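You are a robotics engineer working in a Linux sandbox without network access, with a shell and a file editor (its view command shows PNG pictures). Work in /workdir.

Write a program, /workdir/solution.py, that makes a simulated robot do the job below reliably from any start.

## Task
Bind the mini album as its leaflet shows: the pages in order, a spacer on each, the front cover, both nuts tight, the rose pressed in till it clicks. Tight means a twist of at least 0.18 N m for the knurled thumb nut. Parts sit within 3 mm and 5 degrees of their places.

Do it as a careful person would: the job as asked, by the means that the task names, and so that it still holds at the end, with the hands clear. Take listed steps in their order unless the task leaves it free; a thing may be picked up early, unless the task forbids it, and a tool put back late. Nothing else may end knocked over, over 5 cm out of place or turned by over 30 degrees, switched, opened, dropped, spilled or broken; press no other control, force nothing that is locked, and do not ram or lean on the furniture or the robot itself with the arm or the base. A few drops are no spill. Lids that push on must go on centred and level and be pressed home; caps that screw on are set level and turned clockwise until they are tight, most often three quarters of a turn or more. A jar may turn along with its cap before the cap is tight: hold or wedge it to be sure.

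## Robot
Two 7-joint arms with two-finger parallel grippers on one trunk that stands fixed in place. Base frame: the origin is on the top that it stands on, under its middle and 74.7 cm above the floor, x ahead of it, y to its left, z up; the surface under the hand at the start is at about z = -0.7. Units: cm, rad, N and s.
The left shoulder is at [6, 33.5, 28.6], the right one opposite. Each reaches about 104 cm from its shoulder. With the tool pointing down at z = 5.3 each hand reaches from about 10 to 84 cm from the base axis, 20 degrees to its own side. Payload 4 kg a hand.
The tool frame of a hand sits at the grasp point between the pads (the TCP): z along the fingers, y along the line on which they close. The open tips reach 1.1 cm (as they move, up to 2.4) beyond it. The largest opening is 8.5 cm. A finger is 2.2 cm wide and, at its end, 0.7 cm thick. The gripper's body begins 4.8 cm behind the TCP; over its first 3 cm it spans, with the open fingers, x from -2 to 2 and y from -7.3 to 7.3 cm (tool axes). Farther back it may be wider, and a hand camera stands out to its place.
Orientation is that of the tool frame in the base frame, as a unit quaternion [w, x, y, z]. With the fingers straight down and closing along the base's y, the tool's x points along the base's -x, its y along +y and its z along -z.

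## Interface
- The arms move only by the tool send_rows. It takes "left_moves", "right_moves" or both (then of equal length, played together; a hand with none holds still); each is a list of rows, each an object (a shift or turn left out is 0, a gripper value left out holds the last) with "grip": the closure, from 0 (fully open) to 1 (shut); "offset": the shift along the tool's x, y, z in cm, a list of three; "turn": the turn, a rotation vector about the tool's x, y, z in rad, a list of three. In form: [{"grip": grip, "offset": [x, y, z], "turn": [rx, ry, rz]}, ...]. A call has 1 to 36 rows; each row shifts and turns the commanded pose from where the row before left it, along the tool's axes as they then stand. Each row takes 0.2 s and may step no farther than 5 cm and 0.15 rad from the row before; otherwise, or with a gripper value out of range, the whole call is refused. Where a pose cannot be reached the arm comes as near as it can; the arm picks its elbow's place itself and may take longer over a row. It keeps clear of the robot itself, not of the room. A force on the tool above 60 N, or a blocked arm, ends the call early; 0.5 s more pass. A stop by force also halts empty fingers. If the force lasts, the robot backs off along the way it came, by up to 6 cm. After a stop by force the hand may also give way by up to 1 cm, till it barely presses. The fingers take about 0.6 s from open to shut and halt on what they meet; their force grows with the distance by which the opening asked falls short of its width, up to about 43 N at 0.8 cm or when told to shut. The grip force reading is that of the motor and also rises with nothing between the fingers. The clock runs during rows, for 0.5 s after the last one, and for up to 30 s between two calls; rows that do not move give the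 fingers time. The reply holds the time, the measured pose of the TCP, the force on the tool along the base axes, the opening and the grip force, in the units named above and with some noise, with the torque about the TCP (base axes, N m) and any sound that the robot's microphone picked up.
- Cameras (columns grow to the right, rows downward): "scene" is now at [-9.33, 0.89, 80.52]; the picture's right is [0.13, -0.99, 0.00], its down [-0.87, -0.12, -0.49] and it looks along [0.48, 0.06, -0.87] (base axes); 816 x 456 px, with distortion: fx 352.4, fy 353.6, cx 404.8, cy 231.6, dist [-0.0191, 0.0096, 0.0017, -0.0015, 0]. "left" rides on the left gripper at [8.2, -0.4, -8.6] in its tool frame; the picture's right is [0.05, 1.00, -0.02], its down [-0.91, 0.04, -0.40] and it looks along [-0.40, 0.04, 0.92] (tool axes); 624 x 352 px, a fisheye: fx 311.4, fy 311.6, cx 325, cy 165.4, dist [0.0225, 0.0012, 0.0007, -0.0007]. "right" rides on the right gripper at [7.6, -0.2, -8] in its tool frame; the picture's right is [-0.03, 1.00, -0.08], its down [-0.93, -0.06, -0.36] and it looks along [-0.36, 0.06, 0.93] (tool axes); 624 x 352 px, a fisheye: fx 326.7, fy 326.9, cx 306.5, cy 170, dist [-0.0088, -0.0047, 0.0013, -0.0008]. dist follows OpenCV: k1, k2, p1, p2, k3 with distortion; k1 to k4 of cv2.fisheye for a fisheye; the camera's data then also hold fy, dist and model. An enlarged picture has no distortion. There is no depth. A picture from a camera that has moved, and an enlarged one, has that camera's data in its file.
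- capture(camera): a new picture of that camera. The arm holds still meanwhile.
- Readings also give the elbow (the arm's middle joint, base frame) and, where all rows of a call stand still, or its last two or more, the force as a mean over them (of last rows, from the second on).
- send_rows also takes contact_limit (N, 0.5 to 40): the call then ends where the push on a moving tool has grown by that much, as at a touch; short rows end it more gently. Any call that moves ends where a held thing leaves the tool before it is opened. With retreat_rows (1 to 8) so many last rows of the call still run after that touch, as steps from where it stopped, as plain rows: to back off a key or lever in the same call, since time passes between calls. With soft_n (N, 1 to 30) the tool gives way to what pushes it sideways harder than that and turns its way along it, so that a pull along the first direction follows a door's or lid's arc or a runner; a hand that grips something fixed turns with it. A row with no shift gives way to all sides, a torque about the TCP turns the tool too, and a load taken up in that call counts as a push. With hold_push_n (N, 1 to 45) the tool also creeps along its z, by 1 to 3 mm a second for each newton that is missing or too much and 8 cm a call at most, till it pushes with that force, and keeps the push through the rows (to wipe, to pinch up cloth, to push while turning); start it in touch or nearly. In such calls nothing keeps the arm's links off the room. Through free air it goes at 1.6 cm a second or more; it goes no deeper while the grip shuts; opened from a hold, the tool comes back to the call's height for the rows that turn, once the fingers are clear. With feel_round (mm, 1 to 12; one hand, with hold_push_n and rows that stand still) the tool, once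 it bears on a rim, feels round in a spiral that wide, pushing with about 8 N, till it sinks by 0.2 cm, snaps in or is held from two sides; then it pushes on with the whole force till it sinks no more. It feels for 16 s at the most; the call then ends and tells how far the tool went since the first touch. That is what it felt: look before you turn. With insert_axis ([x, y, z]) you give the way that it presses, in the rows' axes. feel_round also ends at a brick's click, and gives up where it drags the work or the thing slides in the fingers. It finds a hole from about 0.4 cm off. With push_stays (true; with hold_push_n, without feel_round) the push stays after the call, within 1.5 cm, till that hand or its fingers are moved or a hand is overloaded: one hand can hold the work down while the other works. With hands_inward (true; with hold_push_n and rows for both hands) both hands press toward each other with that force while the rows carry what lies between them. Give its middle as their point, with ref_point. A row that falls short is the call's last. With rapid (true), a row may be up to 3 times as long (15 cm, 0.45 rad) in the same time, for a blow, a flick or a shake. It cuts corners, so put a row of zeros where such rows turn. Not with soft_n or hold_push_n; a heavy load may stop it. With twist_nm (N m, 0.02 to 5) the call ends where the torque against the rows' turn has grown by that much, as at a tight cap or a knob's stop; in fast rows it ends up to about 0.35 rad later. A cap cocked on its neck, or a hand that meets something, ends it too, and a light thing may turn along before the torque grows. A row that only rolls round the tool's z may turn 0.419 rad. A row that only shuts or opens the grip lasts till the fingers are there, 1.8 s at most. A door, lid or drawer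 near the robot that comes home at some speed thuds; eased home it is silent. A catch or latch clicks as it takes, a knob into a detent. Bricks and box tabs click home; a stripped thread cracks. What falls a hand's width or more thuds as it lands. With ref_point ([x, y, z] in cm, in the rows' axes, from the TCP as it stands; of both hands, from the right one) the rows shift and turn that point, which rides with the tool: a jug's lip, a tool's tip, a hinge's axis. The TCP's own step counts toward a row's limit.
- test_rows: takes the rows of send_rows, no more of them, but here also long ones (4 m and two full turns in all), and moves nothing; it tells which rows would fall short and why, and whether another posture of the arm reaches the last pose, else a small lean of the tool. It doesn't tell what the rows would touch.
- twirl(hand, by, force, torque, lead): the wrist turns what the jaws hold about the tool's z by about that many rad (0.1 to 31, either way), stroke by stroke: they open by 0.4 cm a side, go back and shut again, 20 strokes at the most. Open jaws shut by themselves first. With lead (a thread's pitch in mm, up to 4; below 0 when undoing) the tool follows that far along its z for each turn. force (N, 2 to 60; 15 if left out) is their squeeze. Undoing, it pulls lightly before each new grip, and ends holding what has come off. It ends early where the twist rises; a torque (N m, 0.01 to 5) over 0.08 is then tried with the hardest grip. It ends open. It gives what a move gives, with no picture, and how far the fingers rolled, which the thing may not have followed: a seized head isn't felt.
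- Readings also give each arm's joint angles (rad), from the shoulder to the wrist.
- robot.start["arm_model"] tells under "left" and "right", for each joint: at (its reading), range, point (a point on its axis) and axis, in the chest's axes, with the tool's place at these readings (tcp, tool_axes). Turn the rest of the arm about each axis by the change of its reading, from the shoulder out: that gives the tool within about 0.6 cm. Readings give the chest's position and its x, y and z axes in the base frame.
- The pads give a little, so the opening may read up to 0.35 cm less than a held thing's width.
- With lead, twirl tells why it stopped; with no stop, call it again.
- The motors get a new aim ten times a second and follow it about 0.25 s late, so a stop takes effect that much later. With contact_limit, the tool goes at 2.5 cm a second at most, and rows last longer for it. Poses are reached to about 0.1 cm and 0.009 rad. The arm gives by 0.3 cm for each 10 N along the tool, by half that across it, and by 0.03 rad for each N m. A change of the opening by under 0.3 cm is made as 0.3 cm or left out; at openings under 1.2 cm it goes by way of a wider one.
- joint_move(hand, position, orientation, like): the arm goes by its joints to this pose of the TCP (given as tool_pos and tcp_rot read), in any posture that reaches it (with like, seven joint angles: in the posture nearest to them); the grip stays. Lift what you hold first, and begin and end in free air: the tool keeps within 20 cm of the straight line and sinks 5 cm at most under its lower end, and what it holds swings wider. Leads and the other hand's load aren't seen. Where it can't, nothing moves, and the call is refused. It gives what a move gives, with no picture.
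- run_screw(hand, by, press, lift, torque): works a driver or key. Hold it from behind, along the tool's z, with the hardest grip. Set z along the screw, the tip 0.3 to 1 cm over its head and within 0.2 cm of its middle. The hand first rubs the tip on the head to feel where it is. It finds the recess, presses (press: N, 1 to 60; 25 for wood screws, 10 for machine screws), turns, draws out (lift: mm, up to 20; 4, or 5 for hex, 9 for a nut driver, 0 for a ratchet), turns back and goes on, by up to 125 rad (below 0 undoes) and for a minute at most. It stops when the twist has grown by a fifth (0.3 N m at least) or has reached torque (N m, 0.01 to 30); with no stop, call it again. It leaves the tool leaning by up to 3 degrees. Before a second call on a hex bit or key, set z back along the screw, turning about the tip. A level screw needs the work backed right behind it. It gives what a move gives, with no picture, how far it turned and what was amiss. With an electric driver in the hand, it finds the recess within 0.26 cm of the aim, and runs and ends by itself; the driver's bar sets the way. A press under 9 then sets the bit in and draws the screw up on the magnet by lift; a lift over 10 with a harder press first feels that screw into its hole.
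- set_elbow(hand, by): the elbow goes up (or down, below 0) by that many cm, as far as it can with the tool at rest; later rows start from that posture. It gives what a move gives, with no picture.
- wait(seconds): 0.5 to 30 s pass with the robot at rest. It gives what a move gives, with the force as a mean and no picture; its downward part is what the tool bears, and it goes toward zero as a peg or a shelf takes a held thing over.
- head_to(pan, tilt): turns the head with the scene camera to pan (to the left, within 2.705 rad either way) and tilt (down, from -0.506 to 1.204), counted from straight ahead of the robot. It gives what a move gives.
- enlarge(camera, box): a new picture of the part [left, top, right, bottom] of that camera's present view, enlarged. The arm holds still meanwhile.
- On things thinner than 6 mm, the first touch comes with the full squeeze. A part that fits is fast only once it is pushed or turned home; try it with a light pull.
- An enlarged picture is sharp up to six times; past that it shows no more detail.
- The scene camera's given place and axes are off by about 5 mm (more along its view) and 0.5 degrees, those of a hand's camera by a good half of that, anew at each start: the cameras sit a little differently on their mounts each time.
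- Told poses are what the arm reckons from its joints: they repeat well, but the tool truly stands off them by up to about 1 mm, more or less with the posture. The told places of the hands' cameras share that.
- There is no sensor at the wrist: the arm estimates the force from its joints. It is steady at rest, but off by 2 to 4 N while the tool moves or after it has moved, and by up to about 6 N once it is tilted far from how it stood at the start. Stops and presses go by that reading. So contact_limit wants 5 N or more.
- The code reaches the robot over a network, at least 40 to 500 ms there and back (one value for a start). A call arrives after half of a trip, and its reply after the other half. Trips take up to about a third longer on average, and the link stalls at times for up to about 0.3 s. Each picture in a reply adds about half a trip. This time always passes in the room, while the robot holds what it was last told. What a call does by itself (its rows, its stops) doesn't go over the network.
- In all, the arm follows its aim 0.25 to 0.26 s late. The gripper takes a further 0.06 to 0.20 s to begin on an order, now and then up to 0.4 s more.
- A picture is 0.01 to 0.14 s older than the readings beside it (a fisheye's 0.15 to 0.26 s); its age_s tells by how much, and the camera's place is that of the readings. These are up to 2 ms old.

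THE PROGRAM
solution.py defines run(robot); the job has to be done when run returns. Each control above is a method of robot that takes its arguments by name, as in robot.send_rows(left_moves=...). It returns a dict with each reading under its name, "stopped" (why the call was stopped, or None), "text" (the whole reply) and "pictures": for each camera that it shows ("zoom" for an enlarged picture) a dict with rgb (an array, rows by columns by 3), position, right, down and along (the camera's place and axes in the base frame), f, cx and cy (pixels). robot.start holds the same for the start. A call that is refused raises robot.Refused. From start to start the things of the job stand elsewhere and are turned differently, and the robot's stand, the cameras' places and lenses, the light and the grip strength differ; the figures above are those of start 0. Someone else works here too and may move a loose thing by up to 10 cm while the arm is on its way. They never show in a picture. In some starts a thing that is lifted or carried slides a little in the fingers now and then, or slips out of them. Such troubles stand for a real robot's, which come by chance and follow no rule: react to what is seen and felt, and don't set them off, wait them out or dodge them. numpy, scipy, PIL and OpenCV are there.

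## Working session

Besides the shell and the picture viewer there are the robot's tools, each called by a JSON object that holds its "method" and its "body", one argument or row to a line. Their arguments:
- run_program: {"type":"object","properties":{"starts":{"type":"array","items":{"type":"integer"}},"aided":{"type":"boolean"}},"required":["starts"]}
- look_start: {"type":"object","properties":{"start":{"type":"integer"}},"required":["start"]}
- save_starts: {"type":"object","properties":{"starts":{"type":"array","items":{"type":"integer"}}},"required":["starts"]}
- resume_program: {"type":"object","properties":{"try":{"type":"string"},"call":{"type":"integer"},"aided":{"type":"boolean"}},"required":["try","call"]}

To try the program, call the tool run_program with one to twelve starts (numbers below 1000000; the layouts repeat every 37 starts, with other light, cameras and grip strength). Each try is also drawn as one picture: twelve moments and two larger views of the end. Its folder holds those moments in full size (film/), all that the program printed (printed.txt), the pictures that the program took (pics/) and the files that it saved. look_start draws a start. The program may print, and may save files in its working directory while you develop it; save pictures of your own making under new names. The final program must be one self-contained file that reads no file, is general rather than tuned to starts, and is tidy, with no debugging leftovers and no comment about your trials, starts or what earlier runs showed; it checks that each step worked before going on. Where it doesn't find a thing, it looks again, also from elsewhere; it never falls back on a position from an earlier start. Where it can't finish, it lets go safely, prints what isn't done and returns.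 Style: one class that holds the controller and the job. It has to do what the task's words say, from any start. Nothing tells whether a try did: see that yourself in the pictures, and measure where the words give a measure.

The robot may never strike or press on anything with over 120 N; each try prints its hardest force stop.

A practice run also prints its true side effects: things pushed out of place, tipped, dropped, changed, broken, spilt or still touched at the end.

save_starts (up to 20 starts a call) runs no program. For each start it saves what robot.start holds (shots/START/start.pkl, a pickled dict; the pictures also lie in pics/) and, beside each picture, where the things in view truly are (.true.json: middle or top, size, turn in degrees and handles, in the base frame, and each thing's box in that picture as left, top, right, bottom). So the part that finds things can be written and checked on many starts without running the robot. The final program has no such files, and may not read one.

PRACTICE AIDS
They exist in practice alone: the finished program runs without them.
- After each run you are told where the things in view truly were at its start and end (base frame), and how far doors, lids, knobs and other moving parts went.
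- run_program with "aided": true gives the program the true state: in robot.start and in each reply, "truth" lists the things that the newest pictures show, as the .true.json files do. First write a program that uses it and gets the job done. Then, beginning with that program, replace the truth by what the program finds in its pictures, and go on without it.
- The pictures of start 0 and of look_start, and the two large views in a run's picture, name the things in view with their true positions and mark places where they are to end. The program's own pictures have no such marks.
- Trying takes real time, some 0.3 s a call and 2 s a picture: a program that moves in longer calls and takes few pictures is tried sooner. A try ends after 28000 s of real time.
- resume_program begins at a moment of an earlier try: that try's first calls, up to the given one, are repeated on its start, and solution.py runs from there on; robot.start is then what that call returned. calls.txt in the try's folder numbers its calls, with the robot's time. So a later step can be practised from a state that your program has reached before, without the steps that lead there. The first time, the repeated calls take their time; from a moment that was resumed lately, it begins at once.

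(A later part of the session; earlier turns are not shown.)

```bash
cd /workdir && cat src/f_job.py
```

```text
# ---------------------------------------------------------------- the job

PARKED = (0.2, 0, 0, 1.25, 0, 1.7)      # the first six joints of an arm that is out of the way
CLEAR_HEIGHT = 9.0                      # fingertips this far above the back cover carry a part over the posts
LEAFLET_FOOT, LEAFLET_LEAN, LEAFLET_TOP = 17.0, 0.32, 29.0
SIDE_WALLS, BACK_WALL = 57.5, 38.0


class Trouble(Exception):
    """A step didn't work out."""


class AlbumBinder:
    def __init__(self, robot):
        self.robot = robot
        self.now = dict(robot.start)
        chest = frame(self.now["chest position"])
        chest[:3, :3] = np.array(self.now["chest axes"]).T
        self.chains = {hand: arm_chain(self.now["arm_model"][hand], chest) for hand in HANDS}
        self.lenses = {camera: view_of(picture) for camera, picture in self.now["pictures"].items()}
        self.mounts = {hand: inverse(self.tool(hand)) @ self.lenses[hand].told for hand in HANDS}
        self.corrections = {camera: np.eye(4) for camera in self.lenses}
        self.whites = {camera: np.ones(3) for camera in self.lenses}
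        self.hand = None        # the hand at work; the other one is parked
        self.aim = None         # its commanded pose
        self.load = None        # what it holds
        self.bench = None       # the middle of the back cover
        self.albums = {}        # the back cover's pose as each hand reckons it
        self.scale = 1.035

    # ------------------------------------------------------------ readings and pictures

    def call(self, control, **arguments):
        try:
            reply = getattr(self.robot, control)(**arguments)
        except self.robot.Refused as refusal:
            raise Trouble(f"{control} was refused: {refusal}") from refusal
        self.now.update(reply)
        return reply

    def tool(self, hand=None):
        hand = hand or self.hand
        turn = Rotation.from_quat(np.roll(self.now[f"{hand}_tcp_rot"], -1)).as_rotvec()
        return frame(self.now[f"{hand}_tool_pos"], turn)

    def joints(self, hand=None):
        return np.array(self.now[f"{hand or self.hand}_joint angles"])

    def opening(self):
        return self.now[f"{self.hand}_width"]

    def seat_pose(self, seat, hand=None):
        return self.albums[hand or self.hand] @ frame(self.scale * np.array(seat))

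    def look(self, camera, plane, half):
        """An enlarged picture of the patch that spans 'half' about a pose."""
        lens = self.lenses[camera]
        if camera in HANDS:
            self.call("wait", seconds=0.5)
            lens.pose = self.tool(camera) @ self.mounts[camera]
        half = np.broadcast_to(half, 2)
        pixels = project(lens, apply(plane, [(*(half * signs), 0) for signs in product((-1, 0, 1), repeat=2)]))
        size = np.array(lens.rgb.shape[1::-1])
        low = np.clip(pixels.min(0), 0, size - 40)
        box = [int(value) for value in (*low, *np.clip(pixels.max(0), low + 40, size))]
        picture = self.call("enlarge", camera=camera, box=box)["pictures"]["zoom"]
        view = view_of(picture, self.corrections[camera], self.whites[camera])
        view.hidden = behind_fingers(view, self.tool(), self.opening()) if camera in HANDS else None
        return view

    def turn_head(self, point):
        x, y, z = point - self.lenses["scene"].pose[:3, 3]
        self.call("head_to", pan=float(np.arctan2(y, x)), tilt=float(min(1.2, np.arctan2(-z, np.hypot(x, y)))))
        self.lenses["scene"] = view_of(self.call("capture", camera="scene")["pictures"]["scene"])

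    # ------------------------------------------------------------ moving

    def clearance(self, hand):
        """A measure of how far that arm's balls are from the room and the rest of the robot."""
        other = self.chains[HANDS[hand == "left"]]
        fixed = [*TRUNK_BALLS, *np.column_stack([forward(other, [*PARKED, 0])[1][0], BALL_RADII]),
                 *((*chain.points[1, :2], z, 6.5) for chain in self.chains.values() for z in (4, 12, 20, 29))]
        fixed += [(*apply(album, self.scale * (hole + (0, 0, POST_HEIGHT))), 0)
                  for hole in HOLES for album in self.albums.values()]
        fixed, to_bench = np.array(fixed), inverse(self.bench)

        def gaps(balls):
            x, y, z = np.moveaxis(apply(to_bench, balls), -1, 0)
            leaflets = np.maximum((LEAFLET_FOOT - x) * np.cos(LEAFLET_LEAN) + z * np.sin(LEAFLET_LEAN), z - LEAFLET_TOP)
            robot = (cdist(balls.reshape(-1, 3), fixed[:, :3]) - fixed[:, 3]).min(1).reshape(x.shape)
            return np.min([SIDE_WALLS - np.abs(y), BACK_WALL - x, z - 1, leaflets, robot], 0) - BALL_RADII

        return gaps

    def cleared(self, pose):
        """The tool's pose raised, if need be, till it can pass over everything on the bench."""
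        return raised(pose, max(0, self.bench[2, 3] + CLEAR_HEIGHT - apply(pose, (0, 0, FINGERTIP))[2]))

    def postures(self, hand, poses):
        """For each pose, two postures from which the tool can come down on it, and their strain."""
        chain, gaps = self.chains[hand], self.clearance(hand)
        seeds = [seed for pose in poses for seed in first_guesses(chain, pose)]
        low, low_strain = solve_postures(chain, np.repeat(poses, 2, 0), seeds, gaps)
        high, strain = solve_postures(chain, np.repeat([self.cleared(pose) for pose in poses], 2, 0), low, gaps, 8)
        return high.reshape(-1, 2, 7), (low_strain + strain).reshape(-1, 2) / 2

    def route(self, start, goal, depth=3):
        """Postures by which the arm gets from one to another, touching nothing and keeping its height."""
        chain, gaps = self.chains[self.hand], self.clearance(self.hand)
        path = np.linspace(start, goal, 21)
        tools, balls = forward(chain, path)
        tips = tools[:, :3, 3] + FINGERTIP * tools[:, :3, 2]
        room = gaps(balls).min(1)
        ends = tips[[0, -1], 2]
        free = room.min() > min(2, room[0] - 0.4, room[-1] - 0.4)
        high = tips[:, 2].min() > min(*ends, self.bench[2, 3] + CLEAR_HEIGHT) - 0.6
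        if free and high and (depth == 0 or tips[:, 2].max() < ends.max() + 3):
            return [goal]
        if depth == 0:
            return None
        straight = frame((tips[0] + tips[-1]) / 2 - tips[10]) @ tools[10]
        detours = sorted(product((0, 6, -6, 12, -12), (0, 6, -6), (0, 5, 12)), key=length)
        vias, strain = solve_postures(chain, [frame(detour) @ straight for detour in detours],
                                      [path[10]] * len(detours), gaps, 15)
        cost = strain + length(detours)
        for via in vias[[i for i in np.argsort(cost)[:3] if np.isfinite(cost[i])]]:
            first = self.route(start, via, depth - 1)
            second = first and self.route(via, goal, depth - 1)
            if second:
                return first + second
        return [goal] if free and high else None

    def swing(self, joints, pose=None):
        pose = forward(self.chains[self.hand], joints)[0][0] if pose is None else pose
        reply = self.call("joint_move", hand=self.hand, position=pose[:3, 3].tolist(), like=list(map(float, joints)),
                          orientation=np.roll(Rotation.from_matrix(pose[:3, :3]).as_quat(), 1).tolist())
        self.arrived(reply, pose)
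        if reply["stopped"]:
            raise Trouble(f"the {self.hand} arm was stopped: {reply['stopped']}")

    def arrived(self, reply, pose):
        self.aim = self.tool() if reply["stopped"] else pose
        if self.load and self.opening() < self.load.width - 0.6:
            name, self.load = self.load.name, None
            raise Trouble(f"the {name} has slipped out of the fingers")

    def travel(self, hand, joints, pose=None):
        if hand != self.hand:
            self.park()
            self.hand = hand
        route = self.route(self.joints(), np.array(joints))
        if not route:
            raise Trouble(f"the {hand} arm has no free way")
        for via in route[:-1]:
            self.swing(via)
        self.swing(joints, pose)

    def park(self):
        if self.hand:
            self.travel(self.hand, [*PARKED, np.clip(self.joints()[6], -2.5, 2.5)])
            self.hand = None

    def go_over(self, poses, hands=HANDS):
        """Brings a hand over the pose that is easiest to reach, and gives that pose."""
        choices = []
        for hand in hands:
            joints, strain = self.postures(hand, poses)
            cost = strain + 2 * np.abs(joints - self.joints(hand)).max(-1)
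            best = np.unravel_index(cost.argmin(), cost.shape)
            choices.append((cost[best], hand, joints[best], poses[best[0]]))
        cost, hand, joints, pose = min(choices, key=lambda choice: choice[0])
        if not np.isfinite(cost):
            raise Trouble("a place is out of reach")
        self.travel(hand, joints, self.cleared(pose))
        return pose

    def slide(self, pose, step=2.0, **options):
        """Moves the tool in a straight line; tells whether it went all the way."""
        turn = turn_of(inverse(self.aim) @ pose)
        count = int(np.clip(np.ceil(max(apart(self.aim, pose) / step, length(turn) / 0.1)), 1, 36))
        shift = (pose - self.aim)[:3, 3] / count
        rows = [{"offset": (shift @ (self.aim @ frame(turn=turn * i / count))[:3, :3]).tolist(),
                 "turn": (turn / count).tolist()} for i in range(count)]
        reply = self.call("send_rows", **{f"{self.hand}_moves": rows}, **options)
        self.arrived(reply, pose)
        return not reply["stopped"]

    def lower(self, depth, limit=7):
        """Lowers the tool by that much or till it touches; gives by how much it fell short."""
        goal = raised(self.aim, -depth)
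        self.slide(goal, min(0.4, 0.1 + abs(depth) / 12), contact_limit=limit)
        return self.aim[2, 3] - goal[2, 3]

    def open_to(self, opening):
        grip = float(np.clip(1 - opening / FULL_OPENING, 0, 1))
        self.call("send_rows", **{f"{self.hand}_moves": [{"grip": grip}]})

    # ------------------------------------------------------------ getting to know the bench

    def find_album(self):
        for self.hand in HANDS:
            self.swing([*PARKED, np.clip(self.joints()[6], -2.5, 2.5)])
        self.hand = None
        for x, y in product((33, 50), (0, 25, -25)):
            patch = frame((x, y, 0.5))
            self.turn_head(patch[:3, 3])
            view = self.look("scene", patch, (17, 27))
            for album in find(view, "back cover", patch @ frame(-BACK.middle), self.scale, (13, 22), 0.6, (2, 3, 0.003, 0.1)):
                eye = view.pose[:3, 3]
                ratio = (eye[2] - patch[2, 3]) / (eye[2] - album[2, 3])
                self.whites["scene"] = paper_white(view, album, self.scale)
                self.scale *= ratio
                album = frame(eye + ratio * (album[:3, 3] - eye), (0, 0, yaw_of(album)))
                self.albums = dict.fromkeys(HANDS, album)
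                self.bench = album @ frame(self.scale * BACK.middle)
                return
        raise Trouble("the back cover isn't to be seen")

    def read_leaflet(self):
        for side in (24, -24, 12, 36, 0):
            sheet = self.bench @ frame((LEAFLET_FOOT + 1.3, side, -1), (0, LEAFLET_LEAN - np.pi / 2, 0)) @ frame((20, 0, 0))
            self.turn_head(sheet[:3, 3])
            order = page_order(self.look("scene", sheet, (12, 28)), sheet)
            if order:
                self.turn_head(self.bench[:3, 3])
                return order
        raise Trouble("the leaflet can't be read")

    def calibrate(self):
        """Looks at the back cover's dotted paper from all round with each hand."""
        stations = [(-1.2, 0, 0, 0, 10), (0, 0, 2, 6, 12), (0, 0, -3, -6, 12), (0, 0, -5, 3, 18),
                    (0, 0, 4, -3, 18), (0, 0.3, 0, 0, 9.5), (0, -0.25, 0, 0, 10), (1.2, 0, 0, 0, 10)]
        sightings = {hand: [] for hand in HANDS}
        for hand in HANDS:
            towards = self.bench[:3, 3] - self.chains[hand].points[1]
            side = np.arctan2(towards[1], towards[0]) + 1.3
            for turn, lean, x, y, z in stations:
                tips = self.bench[:3, 3] + apply(yawed(side + turn), (x - z * np.tan(lean), y, z))
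                try:
                    self.go_over([hand_pose(tips, side + turn, lean)], [hand])
                except Trouble:
                    continue
                view = self.look(hand, self.bench, 9.5)
                sightings[hand] += [(view, pose) for pose in
                                    find(view, "back cover", self.albums[hand], self.scale, 3, 0.05, (1, 1, 0.03, 0.05), view.hidden)]
            if len(sightings[hand]) < 5:
                raise Trouble(f"the {hand} hand's camera doesn't make out the back cover")
            self.whites[hand] = np.mean([paper_white(view, pose, self.scale) for view, pose in sightings[hand]], 0)
        corrections, self.albums, self.scale = calibration(sightings, self.scale)
        self.corrections.update(corrections)
        self.albums = {hand: frame(album[:3, 3], (0, 0, yaw_of(album))) for hand, album in self.albums.items()}
        self.bench = self.seat_pose(BACK.middle)

    # ------------------------------------------------------------ fetching a part

    def lying(self, kind, x, y):
        """The pose of a part that lies at that place of the bench."""
        height = kind.thickness - BACK.thickness + (0.7 if kind.symmetry == 1 else 0)
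        return self.bench @ frame((x, y, self.scale * height)) @ frame(-self.scale * kind.middle)

    def search(self, name):
        """Yields lists of places at which such things seem to lie: as the head sees them, then the hands."""
        kind = THINGS[name][0]
        most = 1 if kind.symmetry == 1 else 5
        for y in (30, -30, 0) if kind is PAGE else (0, 30, -30) if kind is ROSE else (-30, 0, 30):
            self.park()
            view = self.look("scene", self.bench @ frame((0, y, 0)), (20, 24))
            yield find(view, name, self.lying(kind, 0, y), self.scale, (19, 22), np.pi, (1, 1, 0.01, 0.1), most=most)
        shoulders = np.array([chain.points[1] for chain in self.chains.values()])
        spots = [self.lying(kind, x, y) for x in (-8, 6) for y in (-40, -20, 0, 20, 40)]
        for spot in sorted(spots, key=lambda spot: length(shoulders[int(kind is not PAGE)] - spot[:3, 3])):
            middle = apply(spot, self.scale * kind.middle)
            try:
                self.go_over([hand_pose(middle + (0, 0, 20), side) for side in np.arange(8) * np.pi / 4])
            except Trouble:
                continue
            self.open_to(FULL_OPENING)
            view = self.look(self.hand, frame(middle), 17)
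            yield find(view, name, spot, self.scale, 15, np.pi, (1, 1, 0.05, 0.1), most=most)

    def plan_grasp(self, kind, poses, seat):
        """The easiest way to take one of the things at these poses and set it on its seat."""
        sides = {1: [(np.pi / 2, 0), (0, 8), (np.pi, 8)], 2: [(0, 0), (np.pi, 0)],
                 0: [(side, 0) for side in np.arange(8) * np.pi / 4]}[kind.symmetry]
        turns = {1: [0], 2: [0, np.pi], 0: np.arange(4) * np.pi / 2 if kind is NUT else [0]}[kind.symmetry]
        best = SimpleNamespace(cost=np.inf)
        for lean in (0, 0.15, -0.15, 0.3, -0.3, 0.45, -0.45, 0.6, -0.6):
            lean_cost = 60 * abs(lean)
            if best.cost < lean_cost:
                break
            for hand, (side, side_cost) in product(HANDS, sides):
                corner = (np.clip(1.6 * lean, -0.7, 0.7), 0, FINGER_HALF_WIDTH * abs(np.sin(lean)))
                grasp = hand_pose(self.scale * kind.grip + apply(yawed(side), corner), side, lean)
                goals = [self.seat_pose(seat, hand) @ yawed(turn) for turn in turns]
                joints, strain = self.postures(hand, [pose @ grasp for pose in (*poses, *goals)])
                picks, places = np.split(joints.reshape(-1, 7), [2 * len(poses)])
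                pick_strain, place_strain = np.split(strain.ravel(), [2 * len(poses)])
                cost = (lean_cost + side_cost + (pick_strain + np.abs(picks - self.joints(hand)).max(1))[:, None]
                        + place_strain + 2 * np.abs(picks[:, None] - places).max(2))
                i, j = np.unravel_index(cost.argmin(), cost.shape)
                if cost[i, j] < best.cost:
                    best = SimpleNamespace(cost=cost[i, j], hand=hand, grasp=grasp, pose=poses[i // 2], joints=picks[i],
                                           turn=turns[j // 2], lean=lean, side=side)
        if not np.isfinite(best.cost):
            raise Trouble("it lies out of reach")
        return best

    def look_at(self, name, guess, reach, swing, play):
        """The pose of the thing of that name that the hand's camera sees nearest to the guess, or None."""
        kind = THINGS[name][0]
        self.view = self.look(self.hand, guess @ frame(self.scale * kind.middle), self.scale * kind.half + reach)
        found = find(self.view, name, guess, self.scale, reach, swing, play, self.view.hidden, 1 + (kind.symmetry != 1))
        return min(found, key=lambda pose: apart(pose, guess), default=None)

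    def approach(self, name, seat):
        """Brings a hand over a loose thing of that name; gives the plan of the grasp."""
        kind = THINGS[name][0]
        for poses in self.search(name):
            for _ in range(3):
                if not poses:
                    break
                plan = self.plan_grasp(kind, poses, seat)
                self.travel(plan.hand, plan.joints, self.cleared(plan.pose @ plan.grasp))
                self.open_to(FULL_OPENING)
                seen = self.look_at(name, plan.pose, 3, 0.2, (1, 1, 0.05 if kind.symmetry else 0.005, 0.1))
                if seen is None:
                    raise Trouble(f"the {name} isn't where it was seen")
                if apart(seen, plan.pose) < 2:
                    plan.pose = seen
                    return plan
                poses = [seen]
        raise Trouble(f"no {name} is to be seen")

    def pick_up(self, name, plan):
        kind = THINGS[name][0]
        width = self.scale * kind.width
        self.open_to(width + (1.4 if kind.symmetry == 1 else 0.8))
        self.slide(raised(plan.pose @ plan.grasp, 2))
        pose = self.look_at(name, plan.pose, 1, 0.1, (0.5, 0.1, 0.05, 0.1) if kind.symmetry else (0.5, 0.1, 0.005, 0.001))
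        if pose is None:
            raise Trouble(f"the {name} is no longer where it was")
        if tilt_of(pose) < 0.03:
            pose = levelled(pose, self.scale * kind.grip)
        self.slide(raised(pose @ plan.grasp, 1.2))
        short = self.lower(1.2, 6)
        if short > 0.25:
            raise Trouble(f"the fingers met something above the {name}")
        if short > 0:
            self.slide(raised(self.aim, 0.1))
        self.open_to(0)
        if abs(self.opening() - width) > (1.2 if kind is PAGE else 0.5):
            self.open_to(max(width, self.opening() + 1))
            raise Trouble(f"the fingers didn't get the {name}")
        self.load = SimpleNamespace(name=name, kind=kind, width=self.opening(), hold=inverse(self.tool()) @ pose,
                                    home=pose, turn=plan.turn)
        self.slide(self.cleared(self.aim), 1.0)

    # ------------------------------------------------------------ putting a part in

    def held_pose(self, reach=1.0):
        """Looks how the load sits in the fingers, and gives its pose."""
        load = self.load
        play = (0.3, 0.15, 0.08, 0.1) if load.kind.symmetry else (0.3, 0.02, 0.01, 0.001)
        pose = self.look_at(load.name, self.tool() @ load.hold, reach, 0.4, play)
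        if pose is None:
            raise Trouble(f"the {load.name} doesn't sit in the fingers as it should")
        load.hold = inverse(self.tool()) @ pose
        return pose

    def line_up(self, goal, within):
        """Moves the load till it is seen at the goal."""
        marks = self.scale * HOLES * bool(self.load.kind.symmetry)
        self.slide(goal @ inverse(self.load.hold), 1.0)
        for _ in range(5):
            pose = self.held_pose()
            if length((apply(pose, marks) - apply(goal, marks))[:, :2]).max() < within and tilt_of(pose) < 0.02:
                break
            self.slide(goal @ inverse(pose) @ self.aim)

    def carry_beside(self, goal):
        """Brings the load above and a little beyond its goal, so that the camera sees both."""
        over = raised(goal, 1.5) @ inverse(self.load.hold)
        camera = over[:3, 0] * (1, 1, 0) / length(over[:2, 0])
        aside = -3 * camera - bool(self.load.kind.symmetry) * 3 * abs(camera @ self.bench[:3, 0]) * self.bench[:3, 1]
        self.go_over([frame(aside) @ over], [self.hand])
        self.held_pose()

    def thread(self, seat):
        """Brings the load over the posts and lowers it till they are through its holes."""
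        kind, album = self.load.kind, self.albums[self.hand]
        on_tips = frame(self.scale * np.array((*seat[:2], POST_HEIGHT + kind.thickness)), (0, 0, self.load.turn))
        self.carry_beside(album @ on_tips)
        view = self.look(self.hand, self.seat_pose((*seat[:2], POST_HEIGHT - 0.5)), (4.3, 1.2) if kind.symmetry else 3)
        posts, share = fit(view, POSTS, album, self.scale, (0.1, 0.02, 0.001, 0.005), (0.15, 0.1, 0.05), view.hidden)
        goal = (posts if share > 0.5 else album) @ on_tips
        self.slide(raised(goal, 1.2) @ inverse(self.load.hold), 1.0)
        for _ in range(4):
            self.line_up(raised(goal, 0.35), 0.05)
            if kind is NUT:
                return
            self.lower(0.35 + 0.7)
            pose = self.held_pose()
            if apply(pose, self.scale * HOLES)[:, 2].max() < goal[2, 3] - 0.4:
                return
            self.slide(raised(self.aim, 1.5))
        raise Trouble(f"the {self.load.name} doesn't go onto the posts")

    def release(self):
        width, self.load = self.load.width, None
        self.open_to(width + 1.0)
        self.slide(self.cleared(raised(self.aim, 4)))

    def lay_in(self, name, seat):
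        self.pick_up(name, self.approach(name, seat))
        self.thread(seat)
        depth = (self.tool() @ self.load.hold - self.seat_pose(seat))[2, 3]
        self.lower(depth + 0.03, 10)
        self.release()

    def is_seated(self, name, seat):
        goal = self.seat_pose(seat)
        self.open_to(FULL_OPENING)
        pose = self.look_at(name, goal, 1, 0.1, (0.5, 0.5, 0.1, 0.1))
        return pose is not None and apart(pose, goal) < 0.35 and length(turn_of(inverse(goal) @ pose)) < 0.08

    # ------------------------------------------------------------ going on after trouble

    def put_down(self, pose):
        tool = pose @ inverse(self.load.hold)
        self.go_over([tool], [self.hand])
        self.lower((self.aim - tool)[2, 3] + 0.05, 6)
        self.release()

    def back_off(self):
        """Lifts the hand clear, and puts back what it still holds."""
        if self.hand:
            self.slide(self.cleared(self.aim), 1.0)
        if self.load:
            self.put_down(self.load.home)

    def persist(self, step, *arguments):
        """Tries a step till it has worked."""
        for _ in range(6):
            try:
                self.back_off()
                return step(*arguments)
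            except Trouble as trouble:
                print(f"Trying again: {trouble}")
                reason = str(trouble)
        raise Trouble(reason)
```

```bash
cd /workdir && cat dev/hook.py dev/mk.py dev/ed.py dev/e1.py dev/e2.py dev/lg.sh dev/show.py dev/lib.py
```

```text
# ================= development hooks
import pickle, time, base64, functools
np.set_printoptions(precision=3, suppress=True, linewidth=200)
_LOG = open('log.txt', 'w'); _S = SimpleNamespace(calls=0, pics=0, depth=0, b=None, store=[])
def log(*a): print('%4d %6.1f' % (_S.calls, _S.b.now['time_s']), ' ' * _S.depth, *a, file=_LOG, flush=True)
def P(p, ref=None):
    if p is None: return 'None'
    if ref is not None: p = inverse(ref) @ p
    return '%s %s' % (np.round(p[:3, 3], 2), np.round(turn_of(p), 3))
def wrap(name, after=None, before=None):
    if not hasattr(AlbumBinder, name): return
    f = getattr(AlbumBinder, name)
    def g(self, *a, **k):
        if before: before(self, *a, **k)
        try: r = f(self, *a, **k)
        except Trouble as t:
            if not getattr(t, 'seen', 0): t.seen = 1; log('TROUBLE in', name, t)
            raise
        if after: after(self, r, *a, **k)
        return r
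    setattr(AlbumBinder, name, g)
def _call(self, r, control, **k):
    _S.calls += 1
    ex = [l for l in r['text'].split('\n') if not l.startswith(('left_', 'right_', 'chest', 'head', 'time_s')) and 'joints allow' not in l]
    if ex and control not in ('enlarge', 'capture', 'head_to'): log(control, [e[:230] for e in ex], self.hand and self.now[self.hand + '_ft_force'])
def _look(self, v, camera, *a, **k):
    v.id = _S.pics; _S.pics += 1
    pic = dict(self.now['pictures']['zoom']); cv2.imwrite('v%03d.png' % v.id, pic.pop('rgb')[:, :, ::-1])
    _S.store.append(dict(pic=pic, camera=camera, corr=self.corrections[camera], white=self.whites[camera], scale=self.scale, call=_S.calls,
                         tool=self.hand and self.tool(), opening=self.hand and self.opening(), fits=[], truth=self.now.get('truth'), albums=dict(self.albums)))
_fit = fit
_KN = {id(v): k for k, v in list(globals().items()) if isinstance(v, SimpleNamespace) and hasattr(v, 'draw')}
def fit(view, kind, pose, *a, **k):
    r = _fit(view, kind, pose, *a, **k)
    _S.store[view.id]['fits'].append((_KN[id(kind)], r[0], float(r[1]), pose))
    if _KN[id(kind)] in ('POSTS',): log('fit v%d' % view.id, _KN[id(kind)], '%.2f' % r[1], P(r[0], pose))
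    return r
def shares(): return [round(f[2], 2) for f in _S.store[-1]['fits']]
wrap('call', _call); wrap('look', _look)
wrap('look_at', lambda s, r, name, guess, *a, **k: log('look_at v%d' % (_S.pics - 1), name, shares(), P(r, guess), '| album:', P(r, s.albums[s.hand])))
wrap('plan_grasp', lambda s, r, kind, poses, *a, **k: log('plan', len(poses), r.hand, 'cost %.1f side %.2f lean %.2f turn %.2f' % (r.cost, r.side, r.lean, r.turn), r.joints, P(r.pose)))
wrap('lower', lambda s, r, d, *a, **k: log('lower %.2f short %.2f' % (d, r), s.now[s.hand + '_ft_force'], 'err', (s.tool() - s.aim)[:3, 3]))
wrap('open_to', lambda s, r, o: o == 0 and log('shut', s.opening(), s.now[s.hand + '_grip_force'], s.now[s.hand + '_ft_force']))
wrap('swing', lambda s, r, q, *a: np.abs(s.joints() - q).max() > 0.25 and log('swing off', s.joints() - q))
wrap('read_leaflet', lambda s, r: log(r))
wrap('find_album', lambda s, r: log('album', P(s.bench), s.scale))
wrap('calibrate', lambda s, r: [log('cal', h, P(s.corrections[h]), P(s.albums[h]), '%.4f' % s.scale, s.whites[h]) for h in HANDS])
def checkpoint(b, tag):
    log('==== checkpoint', tag, 'cpu %.0f' % time.process_time())
    d = {k: v for k, v in b.__dict__.items() if k not in ('robot', 'view', 'now', 'lenses')}
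    if b.load: d['load'] = SimpleNamespace(**{**b.load.__dict__, 'kind': None})
    d['now'] = {k: v for k, v in b.now.items() if k not in ('pictures', 'truth')}
    d['lenses'] = {c: SimpleNamespace(**{**l.__dict__, 'rgb': l.rgb[:, :, :0], 'hidden': None}) for c, l in b.lenses.items()}
    pickle.dump(d, open('state_%d.pkl' % _S.calls, 'wb'))
def binder(robot, state=None):
    if state is None: b = AlbumBinder(robot)
    else:
        b = AlbumBinder.__new__(AlbumBinder); b.__dict__.update(pickle.loads(base64.b64decode(state[1]))); b.robot = robot
        b.now.update(robot.start); _S.calls = state[0]
        if b.load: b.load.kind = THINGS[b.load.name][0]
    _S.b = b
    return b
def run(robot):
    try: experiment(binder(robot, STATE))
    finally: pickle.dump(_S.store, open('store.pkl', 'wb'))
def truths(b, *names):
    for t in b.now.get('truth', []):
        if t['name'].startswith(names): log('   truth', {k: v for k, v in t.items() if k not in ('box', 'size')})
import sys,glob,base64,re
src=''.join(open(f).read() for f in sorted(glob.glob('/workdir/src/[a-z]_*.py')))
if len(sys.argv)>1:
    st='None'
    if len(sys.argv)>2: st=repr((int(re.findall(r'state_(\d+)',sys.argv[2])[0]),base64.b64encode(open(sys.argv[2],'rb').read())))
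    src+=open('/workdir/dev/hook.py').read()+'STATE = '+st+'\n'+open(sys.argv[1]).read()
open('/workdir/solution.py','w').write(src); compile(src,'solution.py','exec')
import glob
def sub(a,b,count=1):
    fs=[f for f in glob.glob('/workdir/src/*.py') if a in open(f).read()]
    assert len(fs)==1,(fs,a)
    s=open(fs[0]).read(); assert count is None or s.count(a)==count,(s.count(a),a); open(fs[0],'w').write(s.replace(a,b))
def redef(head,new):
    "replaces the function or method that starts with head"
    fs=[f for f in glob.glob('/workdir/src/*.py') if head in open(f).read()]
    assert len(fs)==1,(fs,head)
    L=open(fs[0]).read().split('\n'); I=[i for i,l in enumerate(L) if head in l]; assert len(I)==1,head; i=I[0]
    ind=len(L[i])-len(L[i].lstrip()); j=i+1
    while j<len(L) and (not L[j].strip() or len(L[j])-len(L[j].lstrip())>ind): j+=1
    if new.strip():
        while not L[j-1].strip(): j-=1
        L[i:j]=new.strip('\n').split('\n')
    else: del L[i:j]
    open(fs[0],'w').write('\n'.join(L))
def experiment(b):
    if STATE is None:
        b.find_album(); b.order=b.read_leaflet(); b.calibrate(); b.k=0
    names=[n for p in b.order for n in (p,'spacer')]+['front cover']
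    tops=np.cumsum([THINGS[n][0].thickness for n in names])
    def nut(x):
        seat=(x,0,tops[-1]+1.11)
        b.pick_up('nut',b.approach('nut',seat)); b.thread(seat)
        b.lower((b.tool()@b.load.hold-b.seat_pose(seat))[2,3],7); b.held_pose(); truths(b,'knurl')
        checkpoint(b,'on post')
        h=b.hand
        for by in (3,6.28,12.6,25,25):
            z=b.tool()[2,3]
            r=b.call('twirl',hand=h,by=by,force=20,torque=0.3,lead=1.0); b.aim=b.tool()
            log('twirl',by,'dz %.3f'%(b.tool()[2,3]-z),b.joints(),r[h+'_ft_torque'])
            b.look_at('nut',b.tool()@b.load.hold,1,0,(0.3,0.3,0.01,0.001)); truths(b,'knurl','album front')
            if 'twist' in r['text']: break
        checkpoint(b,'tight')
        b.release()
    def rose():
        seat=(*BEZEL[:2],tops[-1]+BEZEL_HEIGHT+ROSE.thickness)
        b.pick_up('rose',b.approach('rose',seat)); h=b.hand
        b.carry_beside(b.seat_pose(seat))
        cover=b.look_at('front cover',b.seat_pose((0,0,tops[-1])),1,0.05,(0.3,0.3,0.05,0.05))
        goal=cover@frame(b.scale*(BEZEL+(0,0,BEZEL_HEIGHT+ROSE.thickness)))
        b.line_up(raised(goal,0.3),0.03); truths(b,'resin','album front')
        checkpoint(b,'over bezel')
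        b.lower(1.0,7); log('sunk',(goal-b.tool()@b.load.hold)[2,3]); b.look(h,goal,3); truths(b,'resin','album front')
        r=b.call('send_rows',**{h+'_moves':[{}]*5},hold_push_n=45,feel_round=3); b.aim=b.tool()
        log('sunk',(goal-b.tool()@b.load.hold)[2,3]); b.look(h,goal,3); truths(b,'resin','album front')
        b.release()
        b.open_to(0); b.slide(raised(b.aim,-2)); b.lower(2,7); log('tips',P(b.tool()@frame((0,0,FINGERTIP)),cover))
        r=b.call('send_rows',**{h+'_moves':[{}]*15},hold_push_n=45); b.aim=b.tool(); log('tips',P(b.tool()@frame((0,0,FINGERTIP)),cover),r[h+'_ft_force'])
        b.slide(raised(b.aim,5)); b.open_to(8.5); b.look(h,goal,9); truths(b,'resin','album front')
    for b.k in range(b.k,14):
        checkpoint(b,b.k)
        if b.k<11: b.persist(b.lay_in,names[b.k],(0,0,tops[b.k])); log('seated',b.is_seated(names[b.k],(0,0,tops[b.k])))
        elif b.k<13: b.persist(nut,HOLES[b.k-11][0])
        else: b.persist(rose)
    checkpoint(b,'end'); b.park()
def experiment(b):
    h=b.hand
    def st(tag): log(tag,'q7 %.2f q3 %.2f'%(b.joints()[6],b.joints()[2]),'w',b.opening(),'F',b.now[h+'_ft_force'],'Tz',b.now[h+'_ft_torque'][2],'dp',np.round((b.tool()-p0)[:3,3],2),b.now[h+'_elbow'])
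    def roll(a,dz=0,step=0.4,still=0,**k):
        n=int(np.ceil(abs(a)/step)); r=b.call('send_rows',**{h+'_moves':[{'turn':[0,0,a/n],'offset':[0,0,dz/n]}]*n+[{}]*still},**k); return r['stopped']
    def see(): b.look(h,b.tool()@b.load.hold,6); log([(t['yaw'],t['foot_top_z'],t['tilt']) for t in b.now['truth'] if t['name'].startswith(('knurl','album front')) and t['centre'][2]>3])
    p0=b.tool(); b.held_pose()
    b.open_to(3.2); q=b.joints(); q[6]=0; b.swing(q,frame(b.aim[:3,3])@frame(turn=turn_of(forward(b.chains[h],q)[0][0]))); st('mid'); roll(-1.5); st('back')
    for k in range(10):
        b.open_to(0); roll(3.0,0.035)
        if k==9: st('fore')
        b.open_to(3.2); roll(-3.0)
    st('back'); see()
    for j in range(8):
        t0=b.now[h+'_ft_torque'][2]; b.open_to(0); T=[]
        for k in range(10):
            r=b.call('send_rows',**{h+'_moves':[{'turn':[0,0,0.05]}]*3+[{}]}); T.append(r[h+'_ft_torque'][2])
        b.open_to(3.2); log(t0,T,b.now[h+'_ft_torque'][2]); see(); roll(-1.5)
#!/bin/bash
# compact log filter
sed -E "s/the force on the tool changed by as much as was asked.*got\"/TOUCH/; s/\{'name': '//; s/'centre'://; s/'foot_top_z'/z/; s/ +/ /g; s/'//g; s/; the commanded pose is now the measured one//; s/knurled thumb //; s/album front //; s/\[ /[/g" | cut -c1-${1:-230}
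exec(open('/workdir/dev/lib.py').read())
def load_view(run,i,st=None):
    st=st or pickle.load(open(run+'/store.pkl','rb')); e=st[i]
    v=view_of({**e['pic'],'rgb':cv2.imread(run+'/v%03d.png'%i)[:,:,::-1]},e['corr'],e['white'])
    if e['camera']!='scene': v.hidden=behind_fingers(v,e['tool'],e['opening'])
    return v,e
if __name__=='__main__' and len(sys.argv)>3:
    run=glob.glob('/workdir/runs/'+sys.argv[1])[-1]; size=int(sys.argv[2]); st=pickle.load(open(run+'/store.pkl','rb')); ims=[]
    for a in sys.argv[3:]:
        v,e=load_view(run,int(a)%len(st),st); F=sorted(e['fits'],key=lambda f:-f[2])[:1]
        im=overlay(v,[(globals()[f[0]],f[1],e['scale']) for f in F]); k=size/im.shape[1]
        im=cv2.resize(im,None,fx=k,fy=k,interpolation=cv2.INTER_AREA); cv2.putText(im,a+' '+' '.join('%.2f'%f[2] for f in F),(3,16),0,.55,(255,255,0),2); ims.append(im)
    tile(ims,min(len(ims),1600//size))
import sys,time,glob; sys.path.insert(0,'/workdir/dev')
from cam import truth,start,pickle,matframe
exec(''.join(open(f).read() for f in sorted(glob.glob('/workdir/src/[a-z]_*.py'))))
np.set_printoptions(precision=3,suppress=True,linewidth=170)
def true_album(s):
    c,R,sc=matframe(s%37); M=frame(c); M[:3,:3]=R; return M@frame((-1.85*sc,0,0.3)),sc
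def tile(ims,cols):
    H=max(i.shape[0] for i in ims);W=max(i.shape[1] for i in ims); M=np.zeros((-(-len(ims)//cols)*H,cols*W,3),np.uint8)
    for k,i in enumerate(ims): M[k//cols*H:k//cols*H+i.shape[0],k%cols*W:k%cols*W+i.shape[1]]=np.clip(i,0,255)
    cv2.imwrite('/workdir/dev/a.png',M[:,:,::-1])
NAMES={'red page':'red album','orange page':'orange album','green page':'green album','blue page':'blue album','purple page':'purple album','front cover':'album front','spacer':'spine spacer','nut':'knurled','rose':'resin'}
def true_poses(s,name,T=None):
    kind=THINGS[name][0]; sc=matframe(s%37)[2]; out=[]
    for t in (T or truth(s%37)):
        if t['name'].startswith(NAMES[name]):
            c=np.array(t['centre'],float); c[2]=t['foot_top_z'][0]+kind.thickness*sc
            out.append(frame(c,(0,0,np.radians(t['yaw']+90)))@frame(-sc*kind.middle))
    return out
def overlay(view,items,k=1):
    im=cv2.resize(np.clip(view.rgb,0,255).astype(np.uint8),None,fx=k,fy=k)
    for kind,pose,sc in items:
        e=visible_edges(view,kind,pose,sc)
        for p in project(view,apply(pose,e[:,:3])):
            if np.abs(p).max()<5000: cv2.circle(im,tuple(np.round(((p+.5)*k-.5)*16).astype(int).tolist()),16,(255,0,255),-1,cv2.LINE_AA,4)
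    return im
```

```bash
cd /workdir && ls runs; ls runs/015_start3 | head -40; cat runs/015_start3/log.txt | dev/lg.sh 260; ls runs/014_start3 | head -40; tail -40 runs/013_start3/log.txt | dev/lg.sh 200
```

```text
003_start0
005_start0
006_start0
007_start0
008_start0
009_start0
009_start1
009_start13
009_start19
009_start21
009_start28
009_start29
009_start3
009_start30
009_start31
009_start5
009_start9
010_start0
011_start0
012_start0
013_start1
013_start3
013_start5
013_start9
014_start3
015_start3
calls.txt
film
film.png
log.txt
pics
printed.txt
solution.py
store.pkl
v000.png
v001.png
v002.png
v003.png
v004.png
v005.png
v006.png
v007.png
v008.png
v009.png
 482 629.9 look_at v0 nut [0.93, 0.15] [-0.06 0.06 0.02] [0.001 0.006 0. ] | album: [-3.3 0.05 6.79] [0.01 0.007 -0.003]
 484 636.9 mid q7 -0.04 q3 -0.04 w 3.2 F [-0.5, -0.1, 1.6] Tz 0.07 dp [-0.12 0.01 0.01] [18.32, -16.31, 65.22]
 485 638.6 back q7 0.61 q3 -1.10 w 3.2 F [-1.2, 1.0, 1.3] Tz 0.24 dp [-0.03 0.03 0.04] [35.7, -24.99, 57.3]
 486 639.6 shut 2.37 51.2 [-1.5, 1.3, 1.5]
 490 647.0 shut 2.39 50.9 [-1.0, 1.0, 1.3]
 494 654.6 shut 2.39 51.2 [-0.1, -0.2, 1.5]
 498 662.1 shut 2.37 50.8 [-0.8, -0.6, 1.9]
 502 669.8 shut 2.28 50.6 [-1.0, 0.9, 0.9]
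 506 677.7 shut 2.37 50.9 [0.6, 0.4, 1.7]
 510 686.7 shut 2.39 50.9 [-1.8, 0.5, 1.0]
 514 694.1 shut 2.39 50.6 [-0.9, 0.8, 1.6]
 518 703.3 shut 2.32 51.1 [-1.0, -0.1, 2.5]
 522 712.3 shut 2.37 51.0 [-0.8, 0.3, 0.6]
 523 715.0 fore q7 -0.62 q3 1.10 w 2.32 F [-1.0, 0.9, 1.3] Tz 0.18 dp [-0.08 0.01 -0.03] [2.9, -4.0, 58.99]
 525 718.7 back q7 0.62 q3 -1.10 w 3.2 F [-1.3, 0.2, 2.1] Tz 0.05 dp [-0.05 0.02 0.04] [35.69, -25.11, 57.3]
 527 719.8 [(-81.0, [5.1, 6.5], 1), (157.0, [5.6, 6.7], 0)]
 528 721.2 shut 2.39 50.8 [-1.1, 0.2, 2.3]
 539 736.0 0.06 [0.14, 0.23, 0.22, 0.23, 0.2, 0.23, 0.23, 0.17, 0.18, 0.25] 0.22
 541 737.1 [(-81.0, [5.2, 6.5], 1), (71.0, [5.5, 6.7], 0)]
 543 740.2 shut 2.28 51.1 [-1.7, 0.4, 2.2]
 554 755.0 0.09 [0.17, 0.18, 0.1, 0.18, 0.25, 0.22, 0.23, 0.15, 0.27, 0.17] 0.13
 556 756.1 [(-81.0, [5.1, 6.5], 1), (-14.0, [5.5, 6.6], 0)]
 558 759.3 shut 2.39 50.6 [0.1, 0.1, 2.4]
 569 774.1 0.27 [0.24, 0.14, 0.16, 0.17, 0.32, 0.21, 0.22, 0.22, 0.2, 0.19] 0.13
 571 775.1 [(-81.0, [5.1, 6.5], 1), (-99.0, [5.5, 6.6], 0)]
 573 778.5 shut 2.37 51.2 [-1.0, 0.4, 1.9]
 578 785.6 send_rows [stopped in row 4 (right hand): the held thing left the tool] [-0.7, 0.0, 2.7]
 584 793.7 0.09 [0.18, 0.33, 0.15, 0.62, 0.23, 0.25, 0.18, 0.14, 0.12, 0.14] 0.18
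 586 794.8 [(-81.0, [5.1, 6.5], 1), (-133.0, [5.5, 6.6], 0)]
 588 798.3 shut 0.0 40.5 [-0.6, 0.3, 2.5]
 599 813.3 0.18 [0.08, 0.1, 0.11, 0.09, 0.11, 0.18, 0.32, 0.27, 0.22, 0.19] 0.14
 601 814.4 [(-81.0, [5.1, 6.5], 1), (-132.0, [5.5, 6.6], 0)]
 603 817.9 shut 0.0 41.1 [-1.4, 0.5, 3.1]
 604 818.8 send_rows [stopped in row 3 (right hand): the held thing left the tool] [-1.5, -0.1, 1.8]
 614 832.2 0.21 [0.19, 0.16, 0.09, 0.09, 0.21, 0.08, 0.18, 0.17, 0.29, 0.19] 0.21
 616 833.3 [(-81.0, [5.1, 6.5], 1), (-131.0, [5.5, 6.6], 0)]
 618 836.6 shut 0.0 40.4 [-1.1, 0.1, 1.8]
 629 851.8 0.21 [0.13, 0.2, 0.12, 0.21, 0.19, 0.11, 0.12, -0.05, 0.17, 0.19] 0.2
 631 852.9 [(-81.0, [5.1, 6.5], 1), (-131.0, [5.5, 6.6], 0)]
 633 856.3 shut 0.0 40.6 [-1.5, 0.1, 1.8]
 644 871.3 0.2 [0.09, 0.14, 0.16, 0.17, 0.06, 0.19, 0.31, 0.27, 0.15, 0.26] 0.25
 646 872.4 [(-81.0, [5.1, 6.5], 1), (-132.0, [5.5, 6.6], 0)]
calls.txt
film
film.png
log.txt
pics
printed.txt
solution.py
state_507.pkl
store.pkl
v000.png
v001.png
v002.png
 541 990.3 plan 1 left cost 3.5 side 1.57 lean 0.00 turn 0.00 [0.705 0.588 0.007 1.716 -0.003 0.837 -2.506] [41.7 2.79 1.1 ] [0.001 -0.002 0.238]
 545 996.1 look_at v139 rose [0.88] [-0.05 0.12 0.27] [-0.001 0. 0. ] | album: [11.16 1.3 1.19] [-0.001 -0.001 0.078]
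 549 999.9 look_at v140 rose [0.87] [-0.02 0.05 -0. ] [-0.001 0.002 -0. ] | album: [11.14 1.35 1.19] [-0.002 0. 0.078]
 551 1002.8 lower 1.20 short 0.00 [1.1, -1.0, 0.8] err [-0.001 -0.012 -0.005]
 552 1003.9 shut 2.97 50.5 [1.1, -0.9, 1.0]
 556 1009.3 look_at v141 rose [0.83] [0.02 -0.03 -0. ] [-0.004 -0.001 0. ] | album: [-0.69 -9.5 9.61] [-0.004 0.002 0.005]
 558 1010.6 look_at v142 front cover [0.79] [0.02 -0.03 0. ] [-0.004 -0.021 0.013] | album: [0.02 -0.03 5.33] [-0.004 -0.021 0.013]
 561 1013.2 look_at v143 rose [0.74] None | album: None
 564 1021.4 lower 8.46 short 0.00 [-0.4, -2.2, -1.1] err [0.029 0.011 0.077]
 568 1027.2 plan 1 left cost 3.6 side 1.57 lean 0.00 turn 0.00 [0.698 0.592 0.004 1.709 -0.002 0.84 -2.417] [41.97 2.82 0.75] [-0. -0.001 0.153]
 572 1033.3 look_at v145 rose [0.87] [-0.31 0.15 0.62] [-0.002 -0.001 -0.001] | album: [11.19 1.33 1.19] [-0.002 -0.002 -0.008]
 576 1037.1 look_at v146 rose [0.84] [-0.01 0.02 -0. ] [-0.001 0.001 -0. ] | album: [11.18 1.35 1.18] [-0.003 -0.001 -0.008]
 578 1040.0 lower 1.20 short 0.00 [0.8, -1.4, -1.0] err [-0.012 -0.029 0.009]
 579 1041.2 shut 2.97 51.4 [0.8, -1.4, -0.4]
 583 1046.5 look_at v147 rose [0.78] [0.01 0. 0.01] [-0.002 0.005 -0. ] | album: [-0.74 -9.49 9.52] [-0.002 0.007 0.002]
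 585 1047.8 look_at v148 front cover [0.78] [0.01 -0.01 -0.01] [-0.004 -0.021 0.013] | album: [0.01 -0.01 5.32] [-0.004 -0.021 0.013]
 588 1050.5 look_at v149 rose [0.75] [-0.01 0.01 0. ] [-0.001 -0.001 0. ] | album: [-0.76 -6.47 7.85] [-0.007 -0.02 0.011]
 591 1052.5 look_at v150 rose [0.78] [-0.01 -0.01 0.01] [-0. 0.002 -0. ] | album: [-0.66 -6.53 7.83] [-0.007 -0.018 0.019]
 594 1054.5 look_at v151 rose [0.82] [0. -0.01 0.02] [-0. 0.003 -0. ] | album: [-0.65 -6.53 7.83] [0.001 -0.018 0.008]
 597 1056.5 look_at v152 rose [0.75] [0. 0.04 -0. ] [-0.003 0.001 -0. ] | album: [-0.73 -6.47 7.85] [-0.005 -0.026 0.016]
 600 1058.6 look_at v153 rose [0.78] [-0.01 -0.01 0.01] [-0. 0.001 -0. ] | album: [-0.68 -6.54 7.85] [-0.009 -0.018 0.009]
 601 1059.5 truth cover, [31.7, -5.2, 5.8], yaw: -80.0, tilt: 1, z: [5.1, 6.5]}
 601 1059.5 truth resin rose, [31.2, -6.5, 7.5], yaw: -80.0, tilt: 2, z: [6.5, 8.4]}
 601 1059.5 ==== checkpoint over bezel cpu 36
 602 1061.3 lower 1.00 short 0.00 [0.2, -0.2, 6.4] err [0.003 -0.062 0.277]
 602 1061.3 sunk 0.47751310307900496
 604 1062.4 truth cover, [31.7, -5.2, 5.8], yaw: -80.0, tilt: 2, z: [5.0, 6.5]}
 604 1062.4 truth resin rose, [31.2, -6.7, 6.7], yaw: -80.0, tilt: 2, z: [5.7, 7.6]}
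 605 1072.7 send_rows [the left tool went since the first touch: [-0.18, 0.1, -0.13], heard: snap, stopped in row 5 (left hand): it sank and bears again, or is held from two sides] [-1.6, -0.1, 4.1]
 605 1072.7 sunk 0.60836873575398
 607 1073.8 truth cover, [31.6, -5.2, 5.8], yaw: -80.0, tilt: 2, z: [5.0, 6.5]}
 607 1073.8 truth resin rose, [31.0, -6.6, 6.6], yaw: -79.0, tilt: 2, z: [5.6, 7.5]}
 610 1077.1 shut 0.0 40.8 [1.1, -2.2, 0.8]
 612 1079.8 send_rows ["stopped in row 7 (left hand): TOUCH] [0.1, -1.1, 2.8]
 612 1079.8 lower 2.00 short 0.96 [0.1, -1.1, 2.8] err [0. 0. 0.]
 612 1079.8 tips [-0.84 -6.55 2.05] [2.189 2.222 0.001]
 613 1083.4 tips [-0.73 -6.72 1.93] [2.188 2.221 0.001] [-6.0, 8.4, 46.0]
 617 1087.1 truth cover, [31.7, -5.3, 5.8], yaw: -80.0, tilt: 1, z: [5.0, 6.5]}
 617 1087.1 truth resin rose, [31.1, -6.7, 6.6], yaw: -79.0, tilt: 1, z: [5.7, 7.6]}
 617 1087.1 ==== checkpoint end cpu 36
```

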